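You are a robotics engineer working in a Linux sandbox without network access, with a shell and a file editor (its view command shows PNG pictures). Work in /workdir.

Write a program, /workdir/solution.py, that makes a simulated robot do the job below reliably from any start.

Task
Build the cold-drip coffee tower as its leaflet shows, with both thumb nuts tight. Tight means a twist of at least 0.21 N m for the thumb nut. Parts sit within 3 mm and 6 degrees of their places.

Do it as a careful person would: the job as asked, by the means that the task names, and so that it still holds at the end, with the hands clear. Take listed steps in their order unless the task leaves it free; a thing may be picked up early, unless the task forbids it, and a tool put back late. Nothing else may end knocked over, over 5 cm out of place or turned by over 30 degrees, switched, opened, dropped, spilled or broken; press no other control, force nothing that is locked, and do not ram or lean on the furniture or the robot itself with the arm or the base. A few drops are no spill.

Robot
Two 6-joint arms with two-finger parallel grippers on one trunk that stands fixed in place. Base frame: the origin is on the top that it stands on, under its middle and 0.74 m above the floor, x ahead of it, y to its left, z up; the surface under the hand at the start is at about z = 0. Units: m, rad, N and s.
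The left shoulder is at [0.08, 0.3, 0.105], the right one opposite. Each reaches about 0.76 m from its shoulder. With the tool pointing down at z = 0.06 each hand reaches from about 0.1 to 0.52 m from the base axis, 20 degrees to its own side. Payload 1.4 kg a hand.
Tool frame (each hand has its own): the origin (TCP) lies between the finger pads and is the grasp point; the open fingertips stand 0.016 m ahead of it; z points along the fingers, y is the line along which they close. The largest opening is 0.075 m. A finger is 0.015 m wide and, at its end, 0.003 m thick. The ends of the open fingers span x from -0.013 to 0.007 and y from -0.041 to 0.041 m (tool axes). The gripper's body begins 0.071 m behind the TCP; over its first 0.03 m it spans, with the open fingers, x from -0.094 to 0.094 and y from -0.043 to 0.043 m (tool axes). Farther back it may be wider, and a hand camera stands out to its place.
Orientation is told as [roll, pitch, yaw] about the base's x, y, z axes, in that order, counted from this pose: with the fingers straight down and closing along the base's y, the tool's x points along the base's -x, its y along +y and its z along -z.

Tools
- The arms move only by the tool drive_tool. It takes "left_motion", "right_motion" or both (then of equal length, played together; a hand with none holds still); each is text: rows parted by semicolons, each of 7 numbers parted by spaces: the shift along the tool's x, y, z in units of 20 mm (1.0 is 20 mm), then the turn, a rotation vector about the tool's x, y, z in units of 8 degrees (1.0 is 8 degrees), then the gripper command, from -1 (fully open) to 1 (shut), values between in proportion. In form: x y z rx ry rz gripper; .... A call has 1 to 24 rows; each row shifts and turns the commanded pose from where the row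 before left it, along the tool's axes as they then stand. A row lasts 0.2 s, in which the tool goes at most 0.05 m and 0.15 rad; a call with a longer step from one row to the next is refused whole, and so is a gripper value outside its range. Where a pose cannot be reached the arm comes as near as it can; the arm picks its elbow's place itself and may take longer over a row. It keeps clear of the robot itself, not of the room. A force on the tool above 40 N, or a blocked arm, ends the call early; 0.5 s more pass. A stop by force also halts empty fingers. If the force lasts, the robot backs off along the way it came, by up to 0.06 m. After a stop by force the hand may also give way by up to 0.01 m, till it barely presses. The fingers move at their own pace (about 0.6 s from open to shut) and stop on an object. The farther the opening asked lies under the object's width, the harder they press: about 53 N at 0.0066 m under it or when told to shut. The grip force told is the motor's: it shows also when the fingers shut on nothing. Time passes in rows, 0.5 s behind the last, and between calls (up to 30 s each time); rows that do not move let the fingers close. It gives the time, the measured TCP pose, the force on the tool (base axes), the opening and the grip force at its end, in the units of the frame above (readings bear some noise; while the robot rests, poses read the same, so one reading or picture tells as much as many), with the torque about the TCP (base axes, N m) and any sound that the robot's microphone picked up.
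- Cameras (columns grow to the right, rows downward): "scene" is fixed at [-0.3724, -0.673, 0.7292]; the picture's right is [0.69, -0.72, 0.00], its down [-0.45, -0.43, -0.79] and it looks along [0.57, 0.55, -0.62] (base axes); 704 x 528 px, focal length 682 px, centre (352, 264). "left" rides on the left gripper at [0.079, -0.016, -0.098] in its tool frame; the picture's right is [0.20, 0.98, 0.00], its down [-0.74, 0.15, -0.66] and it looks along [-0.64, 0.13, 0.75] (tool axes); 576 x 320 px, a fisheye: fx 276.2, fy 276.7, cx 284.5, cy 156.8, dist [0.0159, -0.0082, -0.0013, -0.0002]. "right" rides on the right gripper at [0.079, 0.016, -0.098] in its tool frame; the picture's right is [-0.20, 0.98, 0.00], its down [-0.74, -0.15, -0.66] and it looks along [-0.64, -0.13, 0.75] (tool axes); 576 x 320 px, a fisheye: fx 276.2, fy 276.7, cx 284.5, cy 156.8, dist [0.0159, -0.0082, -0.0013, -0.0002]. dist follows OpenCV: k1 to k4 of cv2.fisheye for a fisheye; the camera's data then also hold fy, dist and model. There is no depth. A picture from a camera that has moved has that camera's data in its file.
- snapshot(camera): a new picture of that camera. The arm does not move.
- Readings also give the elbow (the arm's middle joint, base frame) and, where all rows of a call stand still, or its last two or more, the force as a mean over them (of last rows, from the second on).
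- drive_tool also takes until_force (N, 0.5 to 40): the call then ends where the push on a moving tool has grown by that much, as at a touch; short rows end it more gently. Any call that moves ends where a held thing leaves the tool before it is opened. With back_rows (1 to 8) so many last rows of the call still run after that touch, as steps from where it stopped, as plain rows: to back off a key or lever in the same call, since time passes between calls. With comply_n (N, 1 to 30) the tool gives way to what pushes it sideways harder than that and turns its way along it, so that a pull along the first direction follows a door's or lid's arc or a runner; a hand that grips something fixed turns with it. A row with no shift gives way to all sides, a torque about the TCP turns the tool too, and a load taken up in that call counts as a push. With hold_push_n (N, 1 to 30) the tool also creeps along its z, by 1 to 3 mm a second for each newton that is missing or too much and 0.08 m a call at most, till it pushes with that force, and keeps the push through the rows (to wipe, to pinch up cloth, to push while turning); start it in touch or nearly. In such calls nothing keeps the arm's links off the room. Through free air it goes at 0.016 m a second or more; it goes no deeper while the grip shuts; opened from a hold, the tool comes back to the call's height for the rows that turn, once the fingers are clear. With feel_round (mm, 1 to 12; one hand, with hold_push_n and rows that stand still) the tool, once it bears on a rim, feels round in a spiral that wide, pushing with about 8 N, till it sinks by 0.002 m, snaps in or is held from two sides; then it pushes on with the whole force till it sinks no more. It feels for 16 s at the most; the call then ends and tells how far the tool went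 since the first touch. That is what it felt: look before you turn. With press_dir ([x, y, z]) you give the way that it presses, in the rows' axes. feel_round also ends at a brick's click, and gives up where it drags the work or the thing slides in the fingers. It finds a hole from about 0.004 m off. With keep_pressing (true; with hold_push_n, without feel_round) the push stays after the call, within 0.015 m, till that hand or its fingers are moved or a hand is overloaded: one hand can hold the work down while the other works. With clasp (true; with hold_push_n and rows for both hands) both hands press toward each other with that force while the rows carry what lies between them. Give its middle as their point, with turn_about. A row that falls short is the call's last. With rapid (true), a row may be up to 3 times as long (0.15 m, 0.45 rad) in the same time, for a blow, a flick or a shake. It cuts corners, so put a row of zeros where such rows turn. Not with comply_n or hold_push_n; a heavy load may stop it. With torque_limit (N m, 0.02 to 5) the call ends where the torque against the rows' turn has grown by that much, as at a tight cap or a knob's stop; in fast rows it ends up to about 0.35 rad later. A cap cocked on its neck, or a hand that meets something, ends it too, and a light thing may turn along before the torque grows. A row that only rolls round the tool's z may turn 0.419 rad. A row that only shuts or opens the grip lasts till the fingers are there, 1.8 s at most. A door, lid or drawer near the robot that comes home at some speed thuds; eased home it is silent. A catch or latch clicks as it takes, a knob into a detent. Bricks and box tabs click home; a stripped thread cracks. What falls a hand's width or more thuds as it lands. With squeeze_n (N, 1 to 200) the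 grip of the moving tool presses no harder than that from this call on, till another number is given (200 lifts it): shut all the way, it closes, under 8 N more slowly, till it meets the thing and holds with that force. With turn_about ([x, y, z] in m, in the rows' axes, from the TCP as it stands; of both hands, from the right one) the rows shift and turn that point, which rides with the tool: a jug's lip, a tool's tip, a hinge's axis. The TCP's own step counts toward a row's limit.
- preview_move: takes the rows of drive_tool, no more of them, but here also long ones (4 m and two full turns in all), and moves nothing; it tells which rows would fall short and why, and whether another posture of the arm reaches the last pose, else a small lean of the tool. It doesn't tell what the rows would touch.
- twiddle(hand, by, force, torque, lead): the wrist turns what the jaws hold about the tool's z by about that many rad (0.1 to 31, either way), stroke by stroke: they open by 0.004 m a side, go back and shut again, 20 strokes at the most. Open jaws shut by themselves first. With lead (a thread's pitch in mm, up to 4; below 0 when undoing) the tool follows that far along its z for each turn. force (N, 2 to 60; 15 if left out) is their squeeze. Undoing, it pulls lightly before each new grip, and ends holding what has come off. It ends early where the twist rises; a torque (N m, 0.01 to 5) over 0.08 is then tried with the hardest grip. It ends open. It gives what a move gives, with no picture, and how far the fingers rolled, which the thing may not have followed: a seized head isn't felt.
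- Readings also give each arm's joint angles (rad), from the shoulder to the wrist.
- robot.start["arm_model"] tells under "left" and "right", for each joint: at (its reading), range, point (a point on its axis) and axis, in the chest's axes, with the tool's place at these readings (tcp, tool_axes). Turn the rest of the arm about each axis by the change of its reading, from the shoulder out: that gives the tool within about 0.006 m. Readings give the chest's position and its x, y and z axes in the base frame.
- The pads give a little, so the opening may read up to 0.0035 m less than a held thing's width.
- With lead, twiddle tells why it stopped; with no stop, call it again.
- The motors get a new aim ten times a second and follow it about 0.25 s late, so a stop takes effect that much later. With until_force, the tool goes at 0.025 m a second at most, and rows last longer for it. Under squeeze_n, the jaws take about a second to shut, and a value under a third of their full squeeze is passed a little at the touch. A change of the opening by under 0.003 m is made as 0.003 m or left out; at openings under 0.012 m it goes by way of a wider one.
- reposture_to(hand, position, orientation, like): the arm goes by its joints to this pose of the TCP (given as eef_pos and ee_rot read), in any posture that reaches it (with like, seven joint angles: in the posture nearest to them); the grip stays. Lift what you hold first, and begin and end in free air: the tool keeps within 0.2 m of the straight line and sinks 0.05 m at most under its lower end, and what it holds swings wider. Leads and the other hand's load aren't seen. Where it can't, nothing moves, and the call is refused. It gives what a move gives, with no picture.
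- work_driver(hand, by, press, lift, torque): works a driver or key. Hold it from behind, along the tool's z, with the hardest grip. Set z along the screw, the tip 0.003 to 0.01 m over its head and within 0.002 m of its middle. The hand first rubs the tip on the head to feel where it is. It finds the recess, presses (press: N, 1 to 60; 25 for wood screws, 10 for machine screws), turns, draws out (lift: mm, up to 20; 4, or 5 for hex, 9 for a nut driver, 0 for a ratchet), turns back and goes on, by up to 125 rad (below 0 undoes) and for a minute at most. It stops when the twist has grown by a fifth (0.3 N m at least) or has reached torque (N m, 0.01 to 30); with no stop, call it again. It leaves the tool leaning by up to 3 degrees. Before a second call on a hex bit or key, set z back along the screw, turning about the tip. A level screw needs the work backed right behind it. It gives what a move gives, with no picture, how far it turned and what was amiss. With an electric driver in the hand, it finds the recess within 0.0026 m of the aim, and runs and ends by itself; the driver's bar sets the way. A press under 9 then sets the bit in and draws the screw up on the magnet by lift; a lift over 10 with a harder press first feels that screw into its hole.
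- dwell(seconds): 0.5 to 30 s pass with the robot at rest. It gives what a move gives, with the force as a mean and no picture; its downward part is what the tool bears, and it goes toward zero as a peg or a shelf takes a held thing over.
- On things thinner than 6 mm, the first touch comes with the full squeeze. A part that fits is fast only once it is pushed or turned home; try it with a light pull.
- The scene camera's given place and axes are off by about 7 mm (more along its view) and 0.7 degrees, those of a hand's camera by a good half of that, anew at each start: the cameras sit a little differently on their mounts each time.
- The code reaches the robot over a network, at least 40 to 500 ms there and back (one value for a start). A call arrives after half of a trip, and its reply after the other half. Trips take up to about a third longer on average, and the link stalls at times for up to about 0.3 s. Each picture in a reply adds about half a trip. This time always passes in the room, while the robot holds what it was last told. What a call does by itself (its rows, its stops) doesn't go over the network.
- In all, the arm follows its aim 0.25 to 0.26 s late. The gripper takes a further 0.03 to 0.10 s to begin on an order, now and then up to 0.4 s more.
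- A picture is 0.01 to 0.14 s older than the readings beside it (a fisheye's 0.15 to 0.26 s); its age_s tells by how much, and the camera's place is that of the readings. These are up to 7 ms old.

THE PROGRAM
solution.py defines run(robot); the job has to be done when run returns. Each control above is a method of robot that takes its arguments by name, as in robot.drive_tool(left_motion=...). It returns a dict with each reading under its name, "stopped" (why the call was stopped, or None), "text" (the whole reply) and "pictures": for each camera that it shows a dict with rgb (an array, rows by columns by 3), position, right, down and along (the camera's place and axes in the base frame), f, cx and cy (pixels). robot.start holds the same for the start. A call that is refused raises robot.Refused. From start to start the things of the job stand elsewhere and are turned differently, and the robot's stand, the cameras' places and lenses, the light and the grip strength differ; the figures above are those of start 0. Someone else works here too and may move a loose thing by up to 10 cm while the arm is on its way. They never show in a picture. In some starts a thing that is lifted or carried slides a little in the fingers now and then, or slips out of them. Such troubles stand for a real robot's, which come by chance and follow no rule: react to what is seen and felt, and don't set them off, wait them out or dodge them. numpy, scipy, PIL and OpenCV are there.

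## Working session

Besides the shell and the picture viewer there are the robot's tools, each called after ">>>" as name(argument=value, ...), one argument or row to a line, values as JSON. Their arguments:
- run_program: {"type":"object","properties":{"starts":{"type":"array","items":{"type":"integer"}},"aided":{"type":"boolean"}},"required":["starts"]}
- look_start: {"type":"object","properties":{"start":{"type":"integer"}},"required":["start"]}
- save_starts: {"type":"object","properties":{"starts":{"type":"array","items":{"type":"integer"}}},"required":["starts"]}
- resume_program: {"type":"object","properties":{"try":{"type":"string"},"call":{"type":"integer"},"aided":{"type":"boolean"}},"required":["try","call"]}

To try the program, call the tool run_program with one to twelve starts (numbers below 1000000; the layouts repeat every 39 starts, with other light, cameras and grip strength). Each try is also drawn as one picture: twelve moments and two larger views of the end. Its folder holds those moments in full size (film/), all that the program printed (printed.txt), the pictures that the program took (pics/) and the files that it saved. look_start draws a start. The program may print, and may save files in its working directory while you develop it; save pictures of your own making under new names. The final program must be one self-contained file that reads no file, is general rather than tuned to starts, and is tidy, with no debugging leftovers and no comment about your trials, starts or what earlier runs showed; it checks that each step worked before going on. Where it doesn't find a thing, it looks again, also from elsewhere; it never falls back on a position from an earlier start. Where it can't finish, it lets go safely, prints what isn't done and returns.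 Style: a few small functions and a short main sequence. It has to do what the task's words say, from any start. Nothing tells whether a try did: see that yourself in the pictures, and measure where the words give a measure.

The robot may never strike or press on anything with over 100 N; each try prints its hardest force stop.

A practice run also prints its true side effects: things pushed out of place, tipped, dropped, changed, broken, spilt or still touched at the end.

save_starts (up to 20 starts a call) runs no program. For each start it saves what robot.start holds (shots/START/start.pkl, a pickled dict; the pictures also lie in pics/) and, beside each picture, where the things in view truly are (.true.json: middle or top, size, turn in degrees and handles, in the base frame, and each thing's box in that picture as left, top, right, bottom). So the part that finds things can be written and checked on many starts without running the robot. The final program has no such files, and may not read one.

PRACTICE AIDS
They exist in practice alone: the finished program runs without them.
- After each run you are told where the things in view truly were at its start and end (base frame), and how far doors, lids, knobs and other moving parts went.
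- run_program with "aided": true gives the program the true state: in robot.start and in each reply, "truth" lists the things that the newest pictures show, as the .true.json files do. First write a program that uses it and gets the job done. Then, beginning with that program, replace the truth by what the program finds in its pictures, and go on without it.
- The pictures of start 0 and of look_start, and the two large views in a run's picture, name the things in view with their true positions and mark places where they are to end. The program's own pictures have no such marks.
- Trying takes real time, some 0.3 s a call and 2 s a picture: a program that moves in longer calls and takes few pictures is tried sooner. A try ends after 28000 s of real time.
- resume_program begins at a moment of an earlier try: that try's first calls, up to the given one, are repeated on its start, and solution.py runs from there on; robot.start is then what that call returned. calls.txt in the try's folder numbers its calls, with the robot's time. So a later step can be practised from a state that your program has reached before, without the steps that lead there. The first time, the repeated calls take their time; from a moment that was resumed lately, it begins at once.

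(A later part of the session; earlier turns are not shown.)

>>> run_program(
  starts=[1,2,3,4,6,16,20,22,24,34,36],
  aided=true,
)

```text
start 1: the program ran to its end; ended at 1712 s after 956 calls; force stops 0; side effects: none; picture: runs/017_start1/film.png
truly, at the start (base frame, m): tower base middle [0.236, 0.207, 0.12], turned -12.0 degrees; coffee carafe middle [0.426, 0.106, 0.043], turned 12.0 degrees; spacer tube middle [0.22, 0.015, 0.05], turned -90.0 degrees; spacer tube middle [0.285, 0.014, 0.05], turned -90.0 degrees; spacer tube middle [0.22, -0.045, 0.05], turned -90.0 degrees; spacer tube middle [0.285, -0.046, 0.05], turned -90.0 degrees; tower shelf middle [0.165, 0.534, 0.015], turned 84.0 degrees; tower shelf middle [0.338, 0.457, 0.015], turned 178.0 degrees; grounds cylinder middle [0.188, 0.358, 0.037], turned 56.0 degrees; coffee strainer middle [0.448, 0.571, 0.033], turned -158.0 degrees; water flask middle [0.168, -0.101, 0.05], turned 0.0 degrees; flask lid middle [0.431, -0.068, 0.025], turned 57.0 degrees; thumb nut middle [0.331, -0.158, 0.017], turned -107.0 degrees; thumb nut middle [0.237, -0.101, 0.017], turned 131.0 degrees; blue work board middle [0.321, 0.184, 0.016], turned -90.0 degrees; coffee tower leaflet middle [0.603, 0.47, 0.133], turned -90.0 degrees
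truly, at the end (base frame, m): tower base middle [0.236, 0.208, 0.12], turned -13.0 degrees; coffee carafe middle [0.235, 0.207, 0.069], turned -1.0 degrees; spacer tube middle [0.309, 0.192, 0.166], turned -19.0 degrees; spacer tube middle [0.309, 0.191, 0.076], turned -106.0 degrees; spacer tube middle [0.162, 0.224, 0.166], turned -120.0 degrees; spacer tube middle [0.163, 0.225, 0.076], turned -91.0 degrees; tower shelf middle [0.236, 0.208, 0.211], turned -13.0 degrees; tower shelf middle [0.236, 0.208, 0.121], turned 168.0 degrees; grounds cylinder middle [0.236, 0.208, 0.137], turned 133.0 degrees; coffee strainer middle [0.237, 0.208, 0.153], turned 160.0 degrees; water flask middle [0.168, -0.101, 0.05], turned 0.0 degrees; flask lid middle [0.431, -0.068, 0.025], turned 57.0 degrees; thumb nut middle [0.163, 0.224, 0.223], turned 62.0 degrees; thumb nut middle [0.233, -0.075, 0.017], turned 53.0 degrees
Setback at the nut: the nut did not go in.
Setback at the nut: the nut is not between the fingers.
Setback at the nut: the nut is not where it was.
Setback at the nut: the nut is not where it was.
Setback at the nut: the nut does not sit right.
Setback at the nut: the nut does not sit right.
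Setback at the nut: the nut does not sit right.
Setback at the nut: the nut does not sit right.
Setback at the nut: the nut does not sit right.
Setback at the nut: the nut does not sit right.
Giving up: too many setbacks at the nut.
Not done: nut, nut, flask, lid.

start 2: the program ran to its end; ended at 1622 s after 973 calls; force stops 0; side effects: none; picture: runs/017_start2/film.png
truly, at the start (base frame, m): tower base middle [0.258, -0.079, 0.12], turned 57.0 degrees; coffee carafe middle [0.454, -0.044, 0.043], turned -154.0 degrees; spacer tube middle [0.235, -0.28, 0.05], turned -90.0 degrees; spacer tube middle [0.3, -0.28, 0.05], turned -90.0 degrees; spacer tube middle [0.235, -0.34, 0.05], turned -90.0 degrees; spacer tube middle [0.3, -0.34, 0.05], turned -90.0 degrees; tower shelf middle [0.175, 0.185, 0.015], turned 96.0 degrees; tower shelf middle [0.32, 0.15, 0.015], turned -90.0 degrees; grounds cylinder middle [0.437, 0.091, 0.037], turned -176.0 degrees; coffee strainer middle [0.41, 0.308, 0.033], turned 46.0 degrees; water flask middle [0.307, -0.227, 0.039], turned -112.0 degrees; flask lid middle [0.248, -0.479, 0.025], turned 84.0 degrees; thumb nut middle [0.437, -0.13, 0.017], turned 27.0 degrees; thumb nut middle [0.426, -0.487, 0.017], turned 6.0 degrees; blue work board middle [0.335, -0.11, 0.016], turned -90.0 degrees; coffee tower leaflet middle [0.603, 0.17, 0.133], turned -90.0 degrees
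truly, at the end (base frame, m): tower base middle [0.255, -0.078, 0.12], turned 55.0 degrees; coffee carafe middle [0.253, -0.078, 0.069], turned 65.0 degrees; spacer tube middle [0.212, -0.138, 0.076], turned -101.0 degrees; spacer tube middle [0.298, -0.016, 0.076], turned -85.0 degrees; spacer tube middle [0.298, -0.017, 0.166], turned 7.0 degrees; spacer tube middle [0.212, -0.139, 0.166], turned -52.0 degrees; tower shelf middle [0.255, -0.077, 0.121], turned 55.0 degrees; tower shelf middle [0.256, -0.078, 0.211], turned -125.0 degrees; grounds cylinder middle [0.256, -0.078, 0.137], turned 92.0 degrees; coffee strainer middle [0.256, -0.078, 0.153], turned 21.0 degrees; water flask middle [0.255, -0.078, 0.234], turned 143.0 degrees; flask lid middle [0.254, -0.078, 0.281], turned -117.0 degrees; thumb nut middle [0.212, -0.139, 0.223], turned 24.0 degrees; thumb nut middle [0.298, -0.017, 0.223], turned 99.0 degrees
The tower is built.

start 3: the program ran to its end; ended at 1722 s after 985 calls; force stops 0; side effects: none; picture: runs/017_start3/film.png
truly, at the start (base frame, m): tower base middle [0.3, 0.19, 0.12], turned -90.0 degrees; coffee carafe middle [0.194, 0.16, 0.043], turned -68.0 degrees; spacer tube middle [0.235, 0.02, 0.05], turned -90.0 degrees; spacer tube middle [0.3, 0.02, 0.05], turned -90.0 degrees; spacer tube middle [0.235, -0.04, 0.05], turned -90.0 degrees; spacer tube middle [0.3, -0.04, 0.05], turned -90.0 degrees; tower shelf middle [0.159, 0.513, 0.013], turned 124.0 degrees; tower shelf middle [0.32, 0.45, 0.015], turned -90.0 degrees; grounds cylinder middle [0.46, 0.296, 0.037], turned 8.0 degrees; coffee strainer middle [0.37, 0.636, 0.029], turned -115.0 degrees; water flask middle [0.431, 0.167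, 0.05], turned 88.0 degrees; flask lid middle [0.359, -0.134, 0.025], turned 100.0 degrees; thumb nut middle [0.357, -0.199, 0.017], turned -103.0 degrees; thumb nut middle [0.195, 0.022, 0.017], turned -112.0 degrees; blue work board middle [0.335, 0.19, 0.016], turned -90.0 degrees; coffee tower leaflet middle [0.603, 0.47, 0.133], turned -90.0 degrees
truly, at the end (base frame, m): tower base middle [0.3, 0.19, 0.12], turned -91.0 degrees; coffee carafe middle [0.299, 0.189, 0.069], turned -118.0 degrees; spacer tube middle [0.301, 0.264, 0.166], turned -58.0 degrees; spacer tube middle [0.298, 0.115, 0.166], turned -77.0 degrees; spacer tube middle [0.301, 0.265, 0.076], turned -143.0 degrees; spacer tube middle [0.299, 0.114, 0.076], turned -91.0 degrees; tower shelf middle [0.301, 0.189, 0.121], turned 89.0 degrees; tower shelf middle [0.3, 0.19, 0.211], turned -91.0 degrees; grounds cylinder middle [0.299, 0.19, 0.137], turned -23.0 degrees; coffee strainer middle [0.299, 0.19, 0.153], turned 161.0 degrees; water flask middle [0.299, 0.191, 0.234], turned 140.0 degrees; flask lid middle [0.299, 0.19, 0.281], turned 100.0 degrees; thumb nut middle [0.299, 0.115, 0.223], turned -131.0 degrees
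The tower is built.

start 4: the program ran to its end; ended at 2487 s after 1228 calls; force stops 0; side effects: none; picture: runs/017_start4/film.png
truly, at the start (base frame, m): tower base middle [0.432, -0.162, 0.12], turned -23.0 degrees; coffee carafe middle [0.231, -0.135, 0.043], turned 9.0 degrees; spacer tube middle [0.235, -0.28, 0.05], turned -90.0 degrees; spacer tube middle [0.3, -0.28, 0.05], turned -90.0 degrees; spacer tube middle [0.235, -0.34, 0.05], turned -90.0 degrees; spacer tube middle [0.3, -0.34, 0.05], turned -90.0 degrees; tower shelf middle [0.192, 0.111, 0.015], turned 94.0 degrees; tower shelf middle [0.32, 0.15, 0.015], turned -90.0 degrees; grounds cylinder middle [0.171, -0.042, 0.037], turned -99.0 degrees; coffee strainer middle [0.462, 0.246, 0.033], turned -144.0 degrees; water flask middle [0.559, -0.475, 0.029], turned -93.0 degrees; flask lid middle [0.265, -0.504, 0.025], turned -133.0 degrees; thumb nut middle [0.199, -0.382, 0.017], turned 149.0 degrees; thumb nut middle [0.41, -0.406, 0.017], turned -45.0 degrees; blue work board middle [0.335, -0.11, 0.016], turned -90.0 degrees; coffee tower leaflet middle [0.603, 0.17, 0.133], turned -90.0 degrees
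truly, at the end (base frame, m): tower base middle [0.432, -0.161, 0.12], turned -23.0 degrees; coffee carafe middle [0.43, -0.162, 0.069], turned 152.0 degrees; spacer tube middle [0.501, -0.191, 0.166], turned -34.0 degrees; spacer tube middle [0.363, -0.131, 0.076], turned -50.0 degrees; spacer tube middle [0.363, -0.132, 0.166], turned 5.0 degrees; spacer tube middle [0.501, -0.19, 0.076], turned -90.0 degrees; tower shelf middle [0.431, -0.161, 0.121], turned -23.0 degrees; tower shelf middle [0.431, -0.161, 0.211], turned 157.0 degrees; grounds cylinder middle [0.431, -0.161, 0.137], turned -123.0 degrees; coffee strainer middle [0.429, -0.162, 0.153], turned -123.0 degrees; water flask middle [0.43, -0.161, 0.234], turned 34.0 degrees; flask lid middle [0.43, -0.161, 0.281], turned -102.0 degrees; thumb nut middle [0.501, -0.19, 0.223], turned -80.0 degrees; thumb nut middle [0.363, -0.132, 0.223], turned -54.0 degrees
Setback at the carafe: the carafe is not where it was.
Setback at the tube: the tube did not go in.
Setback at the nut: stopped in row 6 (right hand): the held thing left the tool; the commanded pose is now the measured one.
Setback at the flask: the flask did not go in.
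The tower is built.

start 6: the program ran to its end; ended at 1806 s after 955 calls; force stops 0; side effects: none; picture: runs/017_start6/film.png
truly, at the start (base frame, m): tower base middle [0.387, 0.178, 0.12], turned -50.0 degrees; coffee carafe middle [0.231, 0.246, 0.043], turned -97.0 degrees; spacer tube middle [0.235, 0.02, 0.05], turned -90.0 degrees; spacer tube middle [0.3, 0.02, 0.05], turned -90.0 degrees; spacer tube middle [0.235, -0.04, 0.05], turned -90.0 degrees; spacer tube middle [0.3, -0.04, 0.05], turned -90.0 degrees; tower shelf middle [0.205, 0.492, 0.015], turned 107.0 degrees; tower shelf middle [0.361, 0.586, 0.015], turned 96.0 degrees; grounds cylinder middle [0.426, 0.388, 0.037], turned 120.0 degrees; coffee strainer middle [0.468, 0.557, 0.033], turned -170.0 degrees; water flask middle [0.393, -0.11, 0.039], turned -175.0 degrees; flask lid middle [0.159, -0.077, 0.022], turned -69.0 degrees; thumb nut middle [0.185, 0.087, 0.017], turned 175.0 degrees; thumb nut middle [0.473, -0.155, 0.017], turned -49.0 degrees; blue work board middle [0.335, 0.19, 0.016], turned -90.0 degrees; coffee tower leaflet middle [0.603, 0.47, 0.133], turned -90.0 degrees
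truly, at the end (base frame, m): tower base middle [0.387, 0.179, 0.12], turned -50.0 degrees; coffee carafe middle [0.386, 0.18, 0.069], turned 57.0 degrees; spacer tube middle [0.339, 0.237, 0.166], turned -65.0 degrees; spacer tube middle [0.434, 0.122, 0.076], turned 25.0 degrees; spacer tube middle [0.435, 0.122, 0.166], turned -39.0 degrees; spacer tube middle [0.339, 0.237, 0.076], turned -32.0 degrees; tower shelf middle [0.386, 0.179, 0.121], turned -50.0 degrees; tower shelf middle [0.387, 0.18, 0.211], turned -50.0 degrees; grounds cylinder middle [0.387, 0.18, 0.137], turned 85.0 degrees; coffee strainer middle [0.387, 0.18, 0.153], turned 141.0 degrees; water flask middle [0.388, 0.179, 0.234], turned -2.0 degrees; flask lid middle [0.388, 0.18, 0.281], turned 24.0 degrees; thumb nut middle [0.435, 0.121, 0.223], turned -136.0 degrees; thumb nut middle [0.339, 0.237, 0.223], turned -38.0 degrees
The tower is built.

start 16: the program ran to its end; ended at 905 s after 598 calls; force stops 0; side effects: none; picture: runs/017_start16/film.png
truly, at the start (base frame, m): tower base middle [0.191, 0.109, 0.12], turned 36.0 degrees; coffee carafe middle [0.387, 0.19, 0.043], turned 68.0 degrees; spacer tube middle [0.2, -0.033, 0.05], turned -93.0 degrees; spacer tube middle [0.265, -0.036, 0.05], turned -93.0 degrees; spacer tube middle [0.197, -0.093, 0.05], turned -93.0 degrees; spacer tube middle [0.262, -0.096, 0.05], turned -93.0 degrees; tower shelf middle [0.198, 0.418, 0.015], turned 75.0 degrees; tower shelf middle [0.307, 0.392, 0.015], turned -93.0 degrees; grounds cylinder middle [0.339, 0.534, 0.037], turned -76.0 degrees; coffee strainer middle [0.409, 0.302, 0.033], turned 42.0 degrees; water flask middle [0.372, 0.057, 0.05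], turned -8.0 degrees; flask lid middle [0.48, 0.115, 0.023], turned -70.0 degrees; thumb nut middle [0.435, -0.004, 0.017], turned 33.0 degrees; thumb nut middle [0.203, -0.228, 0.017], turned -68.0 degrees; blue work board middle [0.309, 0.132, 0.016], turned -93.0 degrees; coffee tower leaflet middle [0.603, 0.47, 0.133], turned -90.0 degrees
truly, at the end (base frame, m): tower base middle [0.191, 0.109, 0.12], turned 36.0 degrees; coffee carafe middle [0.19, 0.109, 0.069], turned -48.0 degrees; spacer tube middle [0.129, 0.065, 0.166], turned -88.0 degrees; spacer tube middle [0.13, 0.065, 0.076], turned -111.0 degrees; spacer tube middle [0.252, 0.153, 0.166], turned 10.0 degrees; spacer tube middle [0.252, 0.153, 0.076], turned -83.0 degrees; tower shelf middle [0.191, 0.109, 0.121], turned 36.0 degrees; tower shelf middle [0.19, 0.109, 0.211], turned 35.0 degrees; grounds cylinder middle [0.191, 0.109, 0.137], turned -152.0 degrees; coffee strainer middle [0.192, 0.11, 0.153], turned -1.0 degrees; water flask middle [0.372, 0.057, 0.05], turned -8.0 degrees; flask lid middle [0.481, 0.115, 0.023], turned -70.0 degrees; thumb nut middle [0.252, 0.153, 0.23], turned 95.0 degrees; thumb nut middle [0.152, -0.251, 0.017], turned -71.0 degrees; blue work board middle [0.309, 0.132, 0.016], turned -93.0 degrees
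Setback at the nut: no clear way for the right arm.
Setback at the nut: no clear way for the right arm.
Setback at the nut: no clear way for the right arm.
Setback at the nut: no clear way for the right arm.
Setback at the nut: no clear way for the right arm.
Setback at the nut: no clear way for the right arm.
Setback at the nut: no clear way for the right arm.
Setback at the nut: no clear way for the right arm.
Setback at the nut: no clear way for the right arm.
Setback at the nut: no clear way for the right arm.
Giving up: too many setbacks at the nut.
The right arm stays where it is: no clear way for the right arm.
Not done: nut, nut, flask, lid.

start 20: the program ran to its end; ended at 2524 s after 1324 calls; force stops 0; side effects: none; picture: runs/017_start20/film.png
truly, at the start (base frame, m): tower base middle [0.281, 0.124, 0.12], turned -79.0 degrees; coffee carafe middle [0.432, 0.238, 0.043], turned -172.0 degrees; spacer tube middle [0.231, -0.083, 0.05], turned -90.0 degrees; spacer tube middle [0.296, -0.084, 0.05], turned -90.0 degrees; spacer tube middle [0.231, -0.143, 0.05], turned -90.0 degrees; spacer tube middle [0.296, -0.144, 0.05], turned -90.0 degrees; tower shelf middle [0.217, 0.347, 0.015], turned -90.0 degrees; tower shelf middle [0.317, 0.346, 0.015], turned -90.0 degrees; grounds cylinder middle [0.28, 0.486, 0.037], turned -22.0 degrees; coffee strainer middle [0.455, 0.475, 0.033], turned -126.0 degrees; water flask middle [0.488, 0.078, 0.05], turned -43.0 degrees; flask lid middle [0.361, -0.031, 0.025], turned 86.0 degrees; thumb nut middle [0.304, -0.308, 0.017], turned -93.0 degrees; thumb nut middle [0.159, -0.151, 0.012], turned 80.0 degrees; coffee tower leaflet middle [0.603, 0.37, 0.133], turned -90.0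 degrees; blue work board middle [0.331, 0.086, 0.016], turned -90.0 degrees
truly, at the end (base frame, m): tower base middle [0.266, 0.134, 0.12], turned -92.0 degrees; coffee carafe middle [0.267, 0.135, 0.069], turned -94.0 degrees; spacer tube middle [0.257, 0.197, 0.076], turned -52.0 degrees; spacer tube middle [0.264, 0.059, 0.166], turned -103.0 degrees; spacer tube middle [0.268, 0.209, 0.166], turned -41.0 degrees; spacer tube middle [0.263, 0.059, 0.076], turned 160.0 degrees; tower shelf middle [0.265, 0.135, 0.211], turned -92.0 degrees; tower shelf middle [0.265, 0.135, 0.121], turned -92.0 degrees; grounds cylinder middle [0.263, 0.135, 0.137], turned -51.0 degrees; coffee strainer middle [0.262, 0.135, 0.153], turned 152.0 degrees; water flask middle [0.265, 0.135, 0.234], turned -13.0 degrees; flask lid middle [0.265, 0.135, 0.281], turned 66.0 degrees; thumb nut middle [0.268, 0.209, 0.223], turned -85.0 degrees; thumb nut middle [0.263, 0.059, 0.223], turned 131.0 degrees
Setback at the tube: no place to set the tube down.
Setback at the tube: the tube does not sit right.
Setback at the tube: the base is not where it was.
Setback at the grounds: stopped in row 5 (left hand): the held thing left the tool; the commanded pose is now the measured one.
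Setback at the nut: the nut is not where it was.
Not done: tube.

start 22: the program ran to its end; ended at 2226 s after 1051 calls; force stops 0; side effects: none; picture: runs/017_start22/film.png
truly, at the start (base frame, m): tower base middle [0.153, 0.072, 0.116], turned 76.0 degrees; coffee carafe middle [0.38, 0.534, 0.04], turned 104.0 degrees; spacer tube middle [0.235, -0.08, 0.05], turned -90.0 degrees; spacer tube middle [0.3, -0.08, 0.05], turned -90.0 degrees; spacer tube middle [0.235, -0.14, 0.05], turned -90.0 degrees; spacer tube middle [0.3, -0.14, 0.05], turned -90.0 degrees; tower shelf middle [0.162, 0.431, 0.014], turned 154.0 degrees; tower shelf middle [0.32, 0.35, 0.015], turned -90.0 degrees; grounds cylinder middle [0.336, 0.189, 0.037], turned -22.0 degrees; coffee strainer middle [0.442, 0.184, 0.033], turned -119.0 degrees; water flask middle [0.488, 0.09, 0.05], turned 164.0 degrees; flask lid middle [0.407, -0.177, 0.025], turned 11.0 degrees; thumb nut middle [0.417, -0.255, 0.017], turned 172.0 degrees; thumb nut middle [0.249, -0.208, 0.017], turned -5.0 degrees; coffee tower leaflet middle [0.603, 0.37, 0.133], turned -90.0 degrees; blue work board middle [0.335, 0.09, 0.016], turned -90.0 degrees
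truly, at the end (base frame, m): tower base middle [0.153, 0.072, 0.116], turned 76.0 degrees; coffee carafe middle [0.158, 0.072, 0.066], turned -9.0 degrees; spacer tube middle [0.128, 0.001, 0.161], turned -50.0 degrees; spacer tube middle [0.14, 0.0, 0.072], turned -119.0 degrees; tower shelf middle [0.14, 0.073, 0.207], turned 76.0 degrees; tower shelf middle [0.152, 0.073, 0.118], turned -104.0 degrees; grounds cylinder middle [0.149, 0.073, 0.133], turned -45.0 degrees; coffee strainer middle [0.146, 0.073, 0.149], turned 171.0 degrees; water flask middle [0.488, 0.09, 0.05], turned 164.0 degrees; flask lid middle [0.407, -0.177, 0.025], turned 11.0 degrees; thumb nut middle [0.152, 0.109, 0.22], turned 137.0 degrees; thumb nut middle [0.091, 0.074, 0.007], turned -98.0 degrees
Setback at the tube: the tube did not go in.
Setback at the tube: the tube did not go in.
Setback at the nut: the nut is not where it was.
Setback at the nut: the nut does not sit right.
Setback at the nut: the nut is not where it was.
Setback at the nut: the nut is not in sight.
Setback at the nut: the nut is not in sight.
Setback at the nut: the nut is not in sight.
Setback at the nut: the nut is not in sight.
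Setback at the nut: the nut is not in sight.
Setback at the nut: the nut is not in sight.
Setback at the nut: no way to take the nut.
Giving up: too many setbacks at the nut.
Not done: nut, nut, flask, lid.

start 24: the program ran to its end; ended at 1137 s after 690 calls; force stops 0; side effects: none; picture: runs/017_start24/film.png
truly, at the start (base frame, m): tower base middle [0.457, -0.159, 0.118], turned -11.0 degrees; coffee carafe middle [0.258, 0.008, 0.043], turned 91.0 degrees; spacer tube middle [0.235, -0.28, 0.05], turned -90.0 degrees; spacer tube middle [0.3, -0.28, 0.05], turned -90.0 degrees; spacer tube middle [0.235, -0.34, 0.05], turned -90.0 degrees; spacer tube middle [0.3, -0.34, 0.05], turned -90.0 degrees; tower shelf middle [0.195, 0.193, 0.015], turned -60.0 degrees; tower shelf middle [0.32, 0.15, 0.015], turned -90.0 degrees; grounds cylinder middle [0.444, -0.013, 0.037], turned -103.0 degrees; coffee strainer middle [0.18, 0.016, 0.033], turned 30.0 degrees; water flask middle [0.101, -0.456, 0.029], turned 97.0 degrees; flask lid middle [0.38, -0.449, 0.025], turned 34.0 degrees; thumb nut middle [0.487, -0.401, 0.017], turned 114.0 degrees; thumb nut middle [0.34, -0.261, 0.017], turned 177.0 degrees; blue work board middle [0.335, -0.11, 0.016], turned -90.0 degrees; coffee tower leaflet middle [0.603, 0.17, 0.133], turned -90.0 degrees
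truly, at the end (base frame, m): tower base middle [0.457, -0.159, 0.118], turned -11.0 degrees; coffee carafe middle [0.455, -0.158, 0.067], turned 31.0 degrees; spacer tube middle [0.533, -0.173, 0.162], turned -11.0 degrees; spacer tube middle [0.383, -0.145, 0.076], turned 49.0 degrees; spacer tube middle [0.385, -0.145, 0.166], turned -14.0 degrees; spacer tube middle [0.53, -0.173, 0.072], turned -6.0 degrees; tower shelf middle [0.46, -0.159, 0.209], turned 169.0 degrees; tower shelf middle [0.457, -0.159, 0.119], turned 169.0 degrees; grounds cylinder middle [0.458, -0.159, 0.135], turned -76.0 degrees; coffee strainer middle [0.459, -0.159, 0.151], turned -38.0 degrees; water flask middle [0.101, -0.456, 0.029], turned 97.0 degrees; flask lid middle [0.38, -0.449, 0.025], turned 34.0 degrees; thumb nut middle [0.387, -0.145, 0.223], turned -138.0 degrees; thumb nut middle [0.534, -0.173, 0.226], turned -180.0 degrees
Setback at the tube: the tube did not go in.
Setback at the nut: no room to turn the nut.
Setback at the nut: no room to turn the nut.
Setback at the nut: no room to turn the nut.
Setback at the nut: no room to turn the nut.
Setback at the nut: no room to turn the nut.
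Setback at the nut: no room to turn the nut.
Setback at the nut: no room to turn the nut.
Setback at the nut: no room to turn the nut.
Setback at the nut: no room to turn the nut.
Setback at the nut: no room to turn the nut.
Giving up: too many setbacks at the nut.
Not done: nut, flask, lid.

start 34: the program ran to its end; ended at 134 s after 65 calls; force stops 0; side effects: dripper carafe is still touched; picture: runs/017_start34/film.png
truly, at the start (base frame, m): tower base middle [0.299, 0.136, 0.12], turned -90.0 degrees; coffee carafe middle [0.337, 0.288, 0.043], turned 98.0 degrees; spacer tube middle [0.234, -0.034, 0.05], turned -90.0 degrees; spacer tube middle [0.299, -0.034, 0.05], turned -90.0 degrees; spacer tube middle [0.233, -0.094, 0.05], turned -90.0 degrees; spacer tube middle [0.298, -0.094, 0.05], turned -90.0 degrees; tower shelf middle [0.165, 0.398, 0.014], turned -91.0 degrees; tower shelf middle [0.284, 0.432, 0.015], turned 82.0 degrees; grounds cylinder middle [0.424, 0.112, 0.037], turned -157.0 degrees; coffee strainer middle [0.453, 0.38, 0.033], turned -78.0 degrees; water flask middle [0.488, -0.216, 0.05], turned -101.0 degrees; flask lid middle [0.172, 0.014, 0.025], turned 144.0 degrees; thumb nut middle [0.389, -0.194, 0.017], turned 37.0 degrees; thumb nut middle [0.506, 0.021, 0.012], turned 95.0 degrees; blue work board middle [0.334, 0.136, 0.016], turned -90.0 degrees; coffee tower leaflet middle [0.603, 0.47, 0.133], turned -90.0 degrees
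truly, at the end (base frame, m): tower base middle [0.299, 0.136, 0.12], turned -90.0 degrees; coffee carafe middle [0.294, 0.14, 0.085], turned -157.0 degrees; spacer tube middle [0.234, -0.034, 0.05], turned -90.0 degrees; spacer tube middle [0.299, -0.034, 0.05], turned -90.0 degrees; spacer tube middle [0.233, -0.094, 0.05], turned -90.0 degrees; spacer tube middle [0.298, -0.094, 0.05], turned -90.0 degrees; tower shelf middle [0.165, 0.398, 0.014], turned -91.0 degrees; tower shelf middle [0.284, 0.432, 0.015], turned 82.0 degrees; grounds cylinder middle [0.424, 0.112, 0.037], turned -157.0 degrees; coffee strainer middle [0.453, 0.38, 0.033], turned -78.0 degrees; water flask middle [0.488, -0.216, 0.05], turned -101.0 degrees; flask lid middle [0.172, 0.014, 0.025], turned 144.0 degrees; thumb nut middle [0.389, -0.194, 0.017], turned 37.0 degrees; thumb nut middle [0.506, 0.021, 0.012], turned 95.0 degrees; blue work board middle [0.334, 0.136, 0.016], turned -90.0 degrees; record player kit leaflet middle [0.42, -0.259, -0.217], turned 0.0 degrees
CRASH

start 36: the program ran to its end; ended at 301 s after 160 calls; force stops 0; side effects: none; picture: runs/017_start36/film.png
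truly, at the start (base frame, m): tower base middle [0.224, 0.194, 0.12], turned 0.0 degrees; coffee carafe middle [0.342, 0.558, 0.043], turned 3.0 degrees; spacer tube middle [0.195, -0.028, 0.05], turned -92.0 degrees; spacer tube middle [0.26, -0.03, 0.05], turned -92.0 degrees; spacer tube middle [0.193, -0.088, 0.05], turned -92.0 degrees; spacer tube middle [0.258, -0.09, 0.05], turned -92.0 degrees; tower shelf middle [0.162, 0.481, 0.015], turned 112.0 degrees; tower shelf middle [0.409, 0.121, 0.015], turned -86.0 degrees; grounds cylinder middle [0.34, 0.299, 0.037], turned -23.0 degrees; coffee strainer middle [0.215, 0.307, 0.033], turned 120.0 degrees; water flask middle [0.487, -0.076, 0.035], turned -117.0 degrees; flask lid middle [0.3, -0.172, 0.025], turned -72.0 degrees; thumb nut middle [0.443, -0.148, 0.017], turned -138.0 degrees; thumb nut middle [0.43, -0.205, 0.017], turned -163.0 degrees; blue work board middle [0.301, 0.139, 0.016], turned -92.0 degrees; coffee tower leaflet middle [0.597, 0.465, 0.133], turned -91.0 degrees
truly, at the end (base frame, m): tower base middle [0.224, 0.194, 0.12], turned 0.0 degrees; coffee carafe middle [0.225, 0.192, 0.069], turned -24.0 degrees; spacer tube middle [0.195, -0.028, 0.05], turned -92.0 degrees; spacer tube middle [0.26, -0.03, 0.05], turned -92.0 degrees; spacer tube middle [0.3, 0.194, 0.076], turned -56.0 degrees; spacer tube middle [0.149, 0.194, 0.076], turned -85.0 degrees; tower shelf middle [0.162, 0.481, 0.015], turned 112.0 degrees; tower shelf middle [0.409, 0.121, 0.015], turned -86.0 degrees; grounds cylinder middle [0.34, 0.299, 0.037], turned -23.0 degrees; coffee strainer middle [0.215, 0.307, 0.033], turned 120.0 degrees; water flask middle [0.487, -0.076, 0.035], turned -117.0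 degrees; flask lid middle [0.3, -0.172, 0.025], turned -72.0 degrees; thumb nut middle [0.443, -0.148, 0.017], turned -138.0 degrees; blue work board middle [0.301, 0.139, 0.016], turned -92.0 degrees; coffee tower leaflet middle [0.597, 0.465, 0.133], turned -91.0 degrees; green work board middle [0.4, 0.306, -0.335], turned -90.0 degrees
CRASH
```

```bash
cd /workdir; ls; wc -l src/*.py dev/*.py; cat mk.sh; cat lg.sh st.sh 2>/dev/null || (cat dev/lg.sh dev/st.sh)
```

```text
dev
found
mk.sh
pics
runs
shots
solution.py
src
src_016
src_old1
start0
   258 src/a_geo.py
    52 src/b_shapes.py
   218 src/c_arm.py
   170 src/d_see.py
   119 src/e_fit.py
   200 src/f_rig.py
   223 src/g_find.py
   186 src/h_plan.py
   240 src/i_work.py
    92 src/j_nuts.py
   101 src/y_job.py
    16 src/z_run.py
    26 dev/atlook.py
    67 dev/ba.py
    57 dev/cal0.py
    30 dev/carve.py
    24 dev/dettest.py
    54 dev/dims.py
    16 dev/e1.py
    23 dev/e2.py
    20 dev/e3.py
     2 dev/e4.py
    28 dev/errmodel.py
    40 dev/fake.py
    17 dev/fliptest.py
     1 dev/full.py
    31 dev/kin.py
    24 dev/layouts.py
    30 dev/leadfit.py
    17 dev/leads.py
    19 dev/leant.py
   114 dev/log.py
    60 dev/mot0.py
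    20 dev/oor.py
    15 dev/oor2.py
    30 dev/plantest.py
    12 dev/prof.py
    77 dev/replay.py
    18 dev/seat.py
     9 dev/show.py
     2 dev/sub.py
    47 dev/survey_opt.py
    16 dev/sweeps.py
    19 dev/sweeptab.py
    17 dev/tints.py
    22 dev/view.py
    36 dev/x1.py
    25 dev/x2.py
     5 dev/x3.py
    37 dev/x4.py
     2 dev/x5.py
  2984 total
#!/bin/sh
# mk.sh [experiment] : builds solution.py
cd /workdir
if [ -n "$1" ]; then cat src/[a-z]_*.py dev/log.py dev/$1.py > solution.py; else cat src/[a-z]_*.py | grep -v '# DEV' > solution.py; fi
#!/bin/sh
# lg.sh run start from to
awk -v a=$3 -v b=$4 '{n=substr($1,2)+0} n>=a && n<=b' /workdir/runs/$1_start$2/out.txt | sed 's/ t=[0-9]* r=[0-9]*//; s/np.True_/T/; s/np.False_/F/; s/False/F/g; s/True/T/g; s/[,()]//g; s/  */ /g; s/\[ /[/g; s/; the commanded pose is now the measured one//' | cut -c1-${5:-190}
#!/bin/sh
# st.sh run start : compact stroke log
grep -h 'STROKE\|SWEEP\|PRINT\|DONE.*nut' /workdir/runs/$1_start$2/out.txt | sed 's/STROKE//; s/before: //; s/ t=[0-9]* r=[0-9]*//; s/np.True_/T/; s/np.False_/F/; s/False/F/g; s/True/T/g; s/[,()]//g; s/ w 0.0/ w/; s/  */ /g; s/0\.\([0-9]\)/.\1/g; s/\.0 / /g' | cut -c1-135
```

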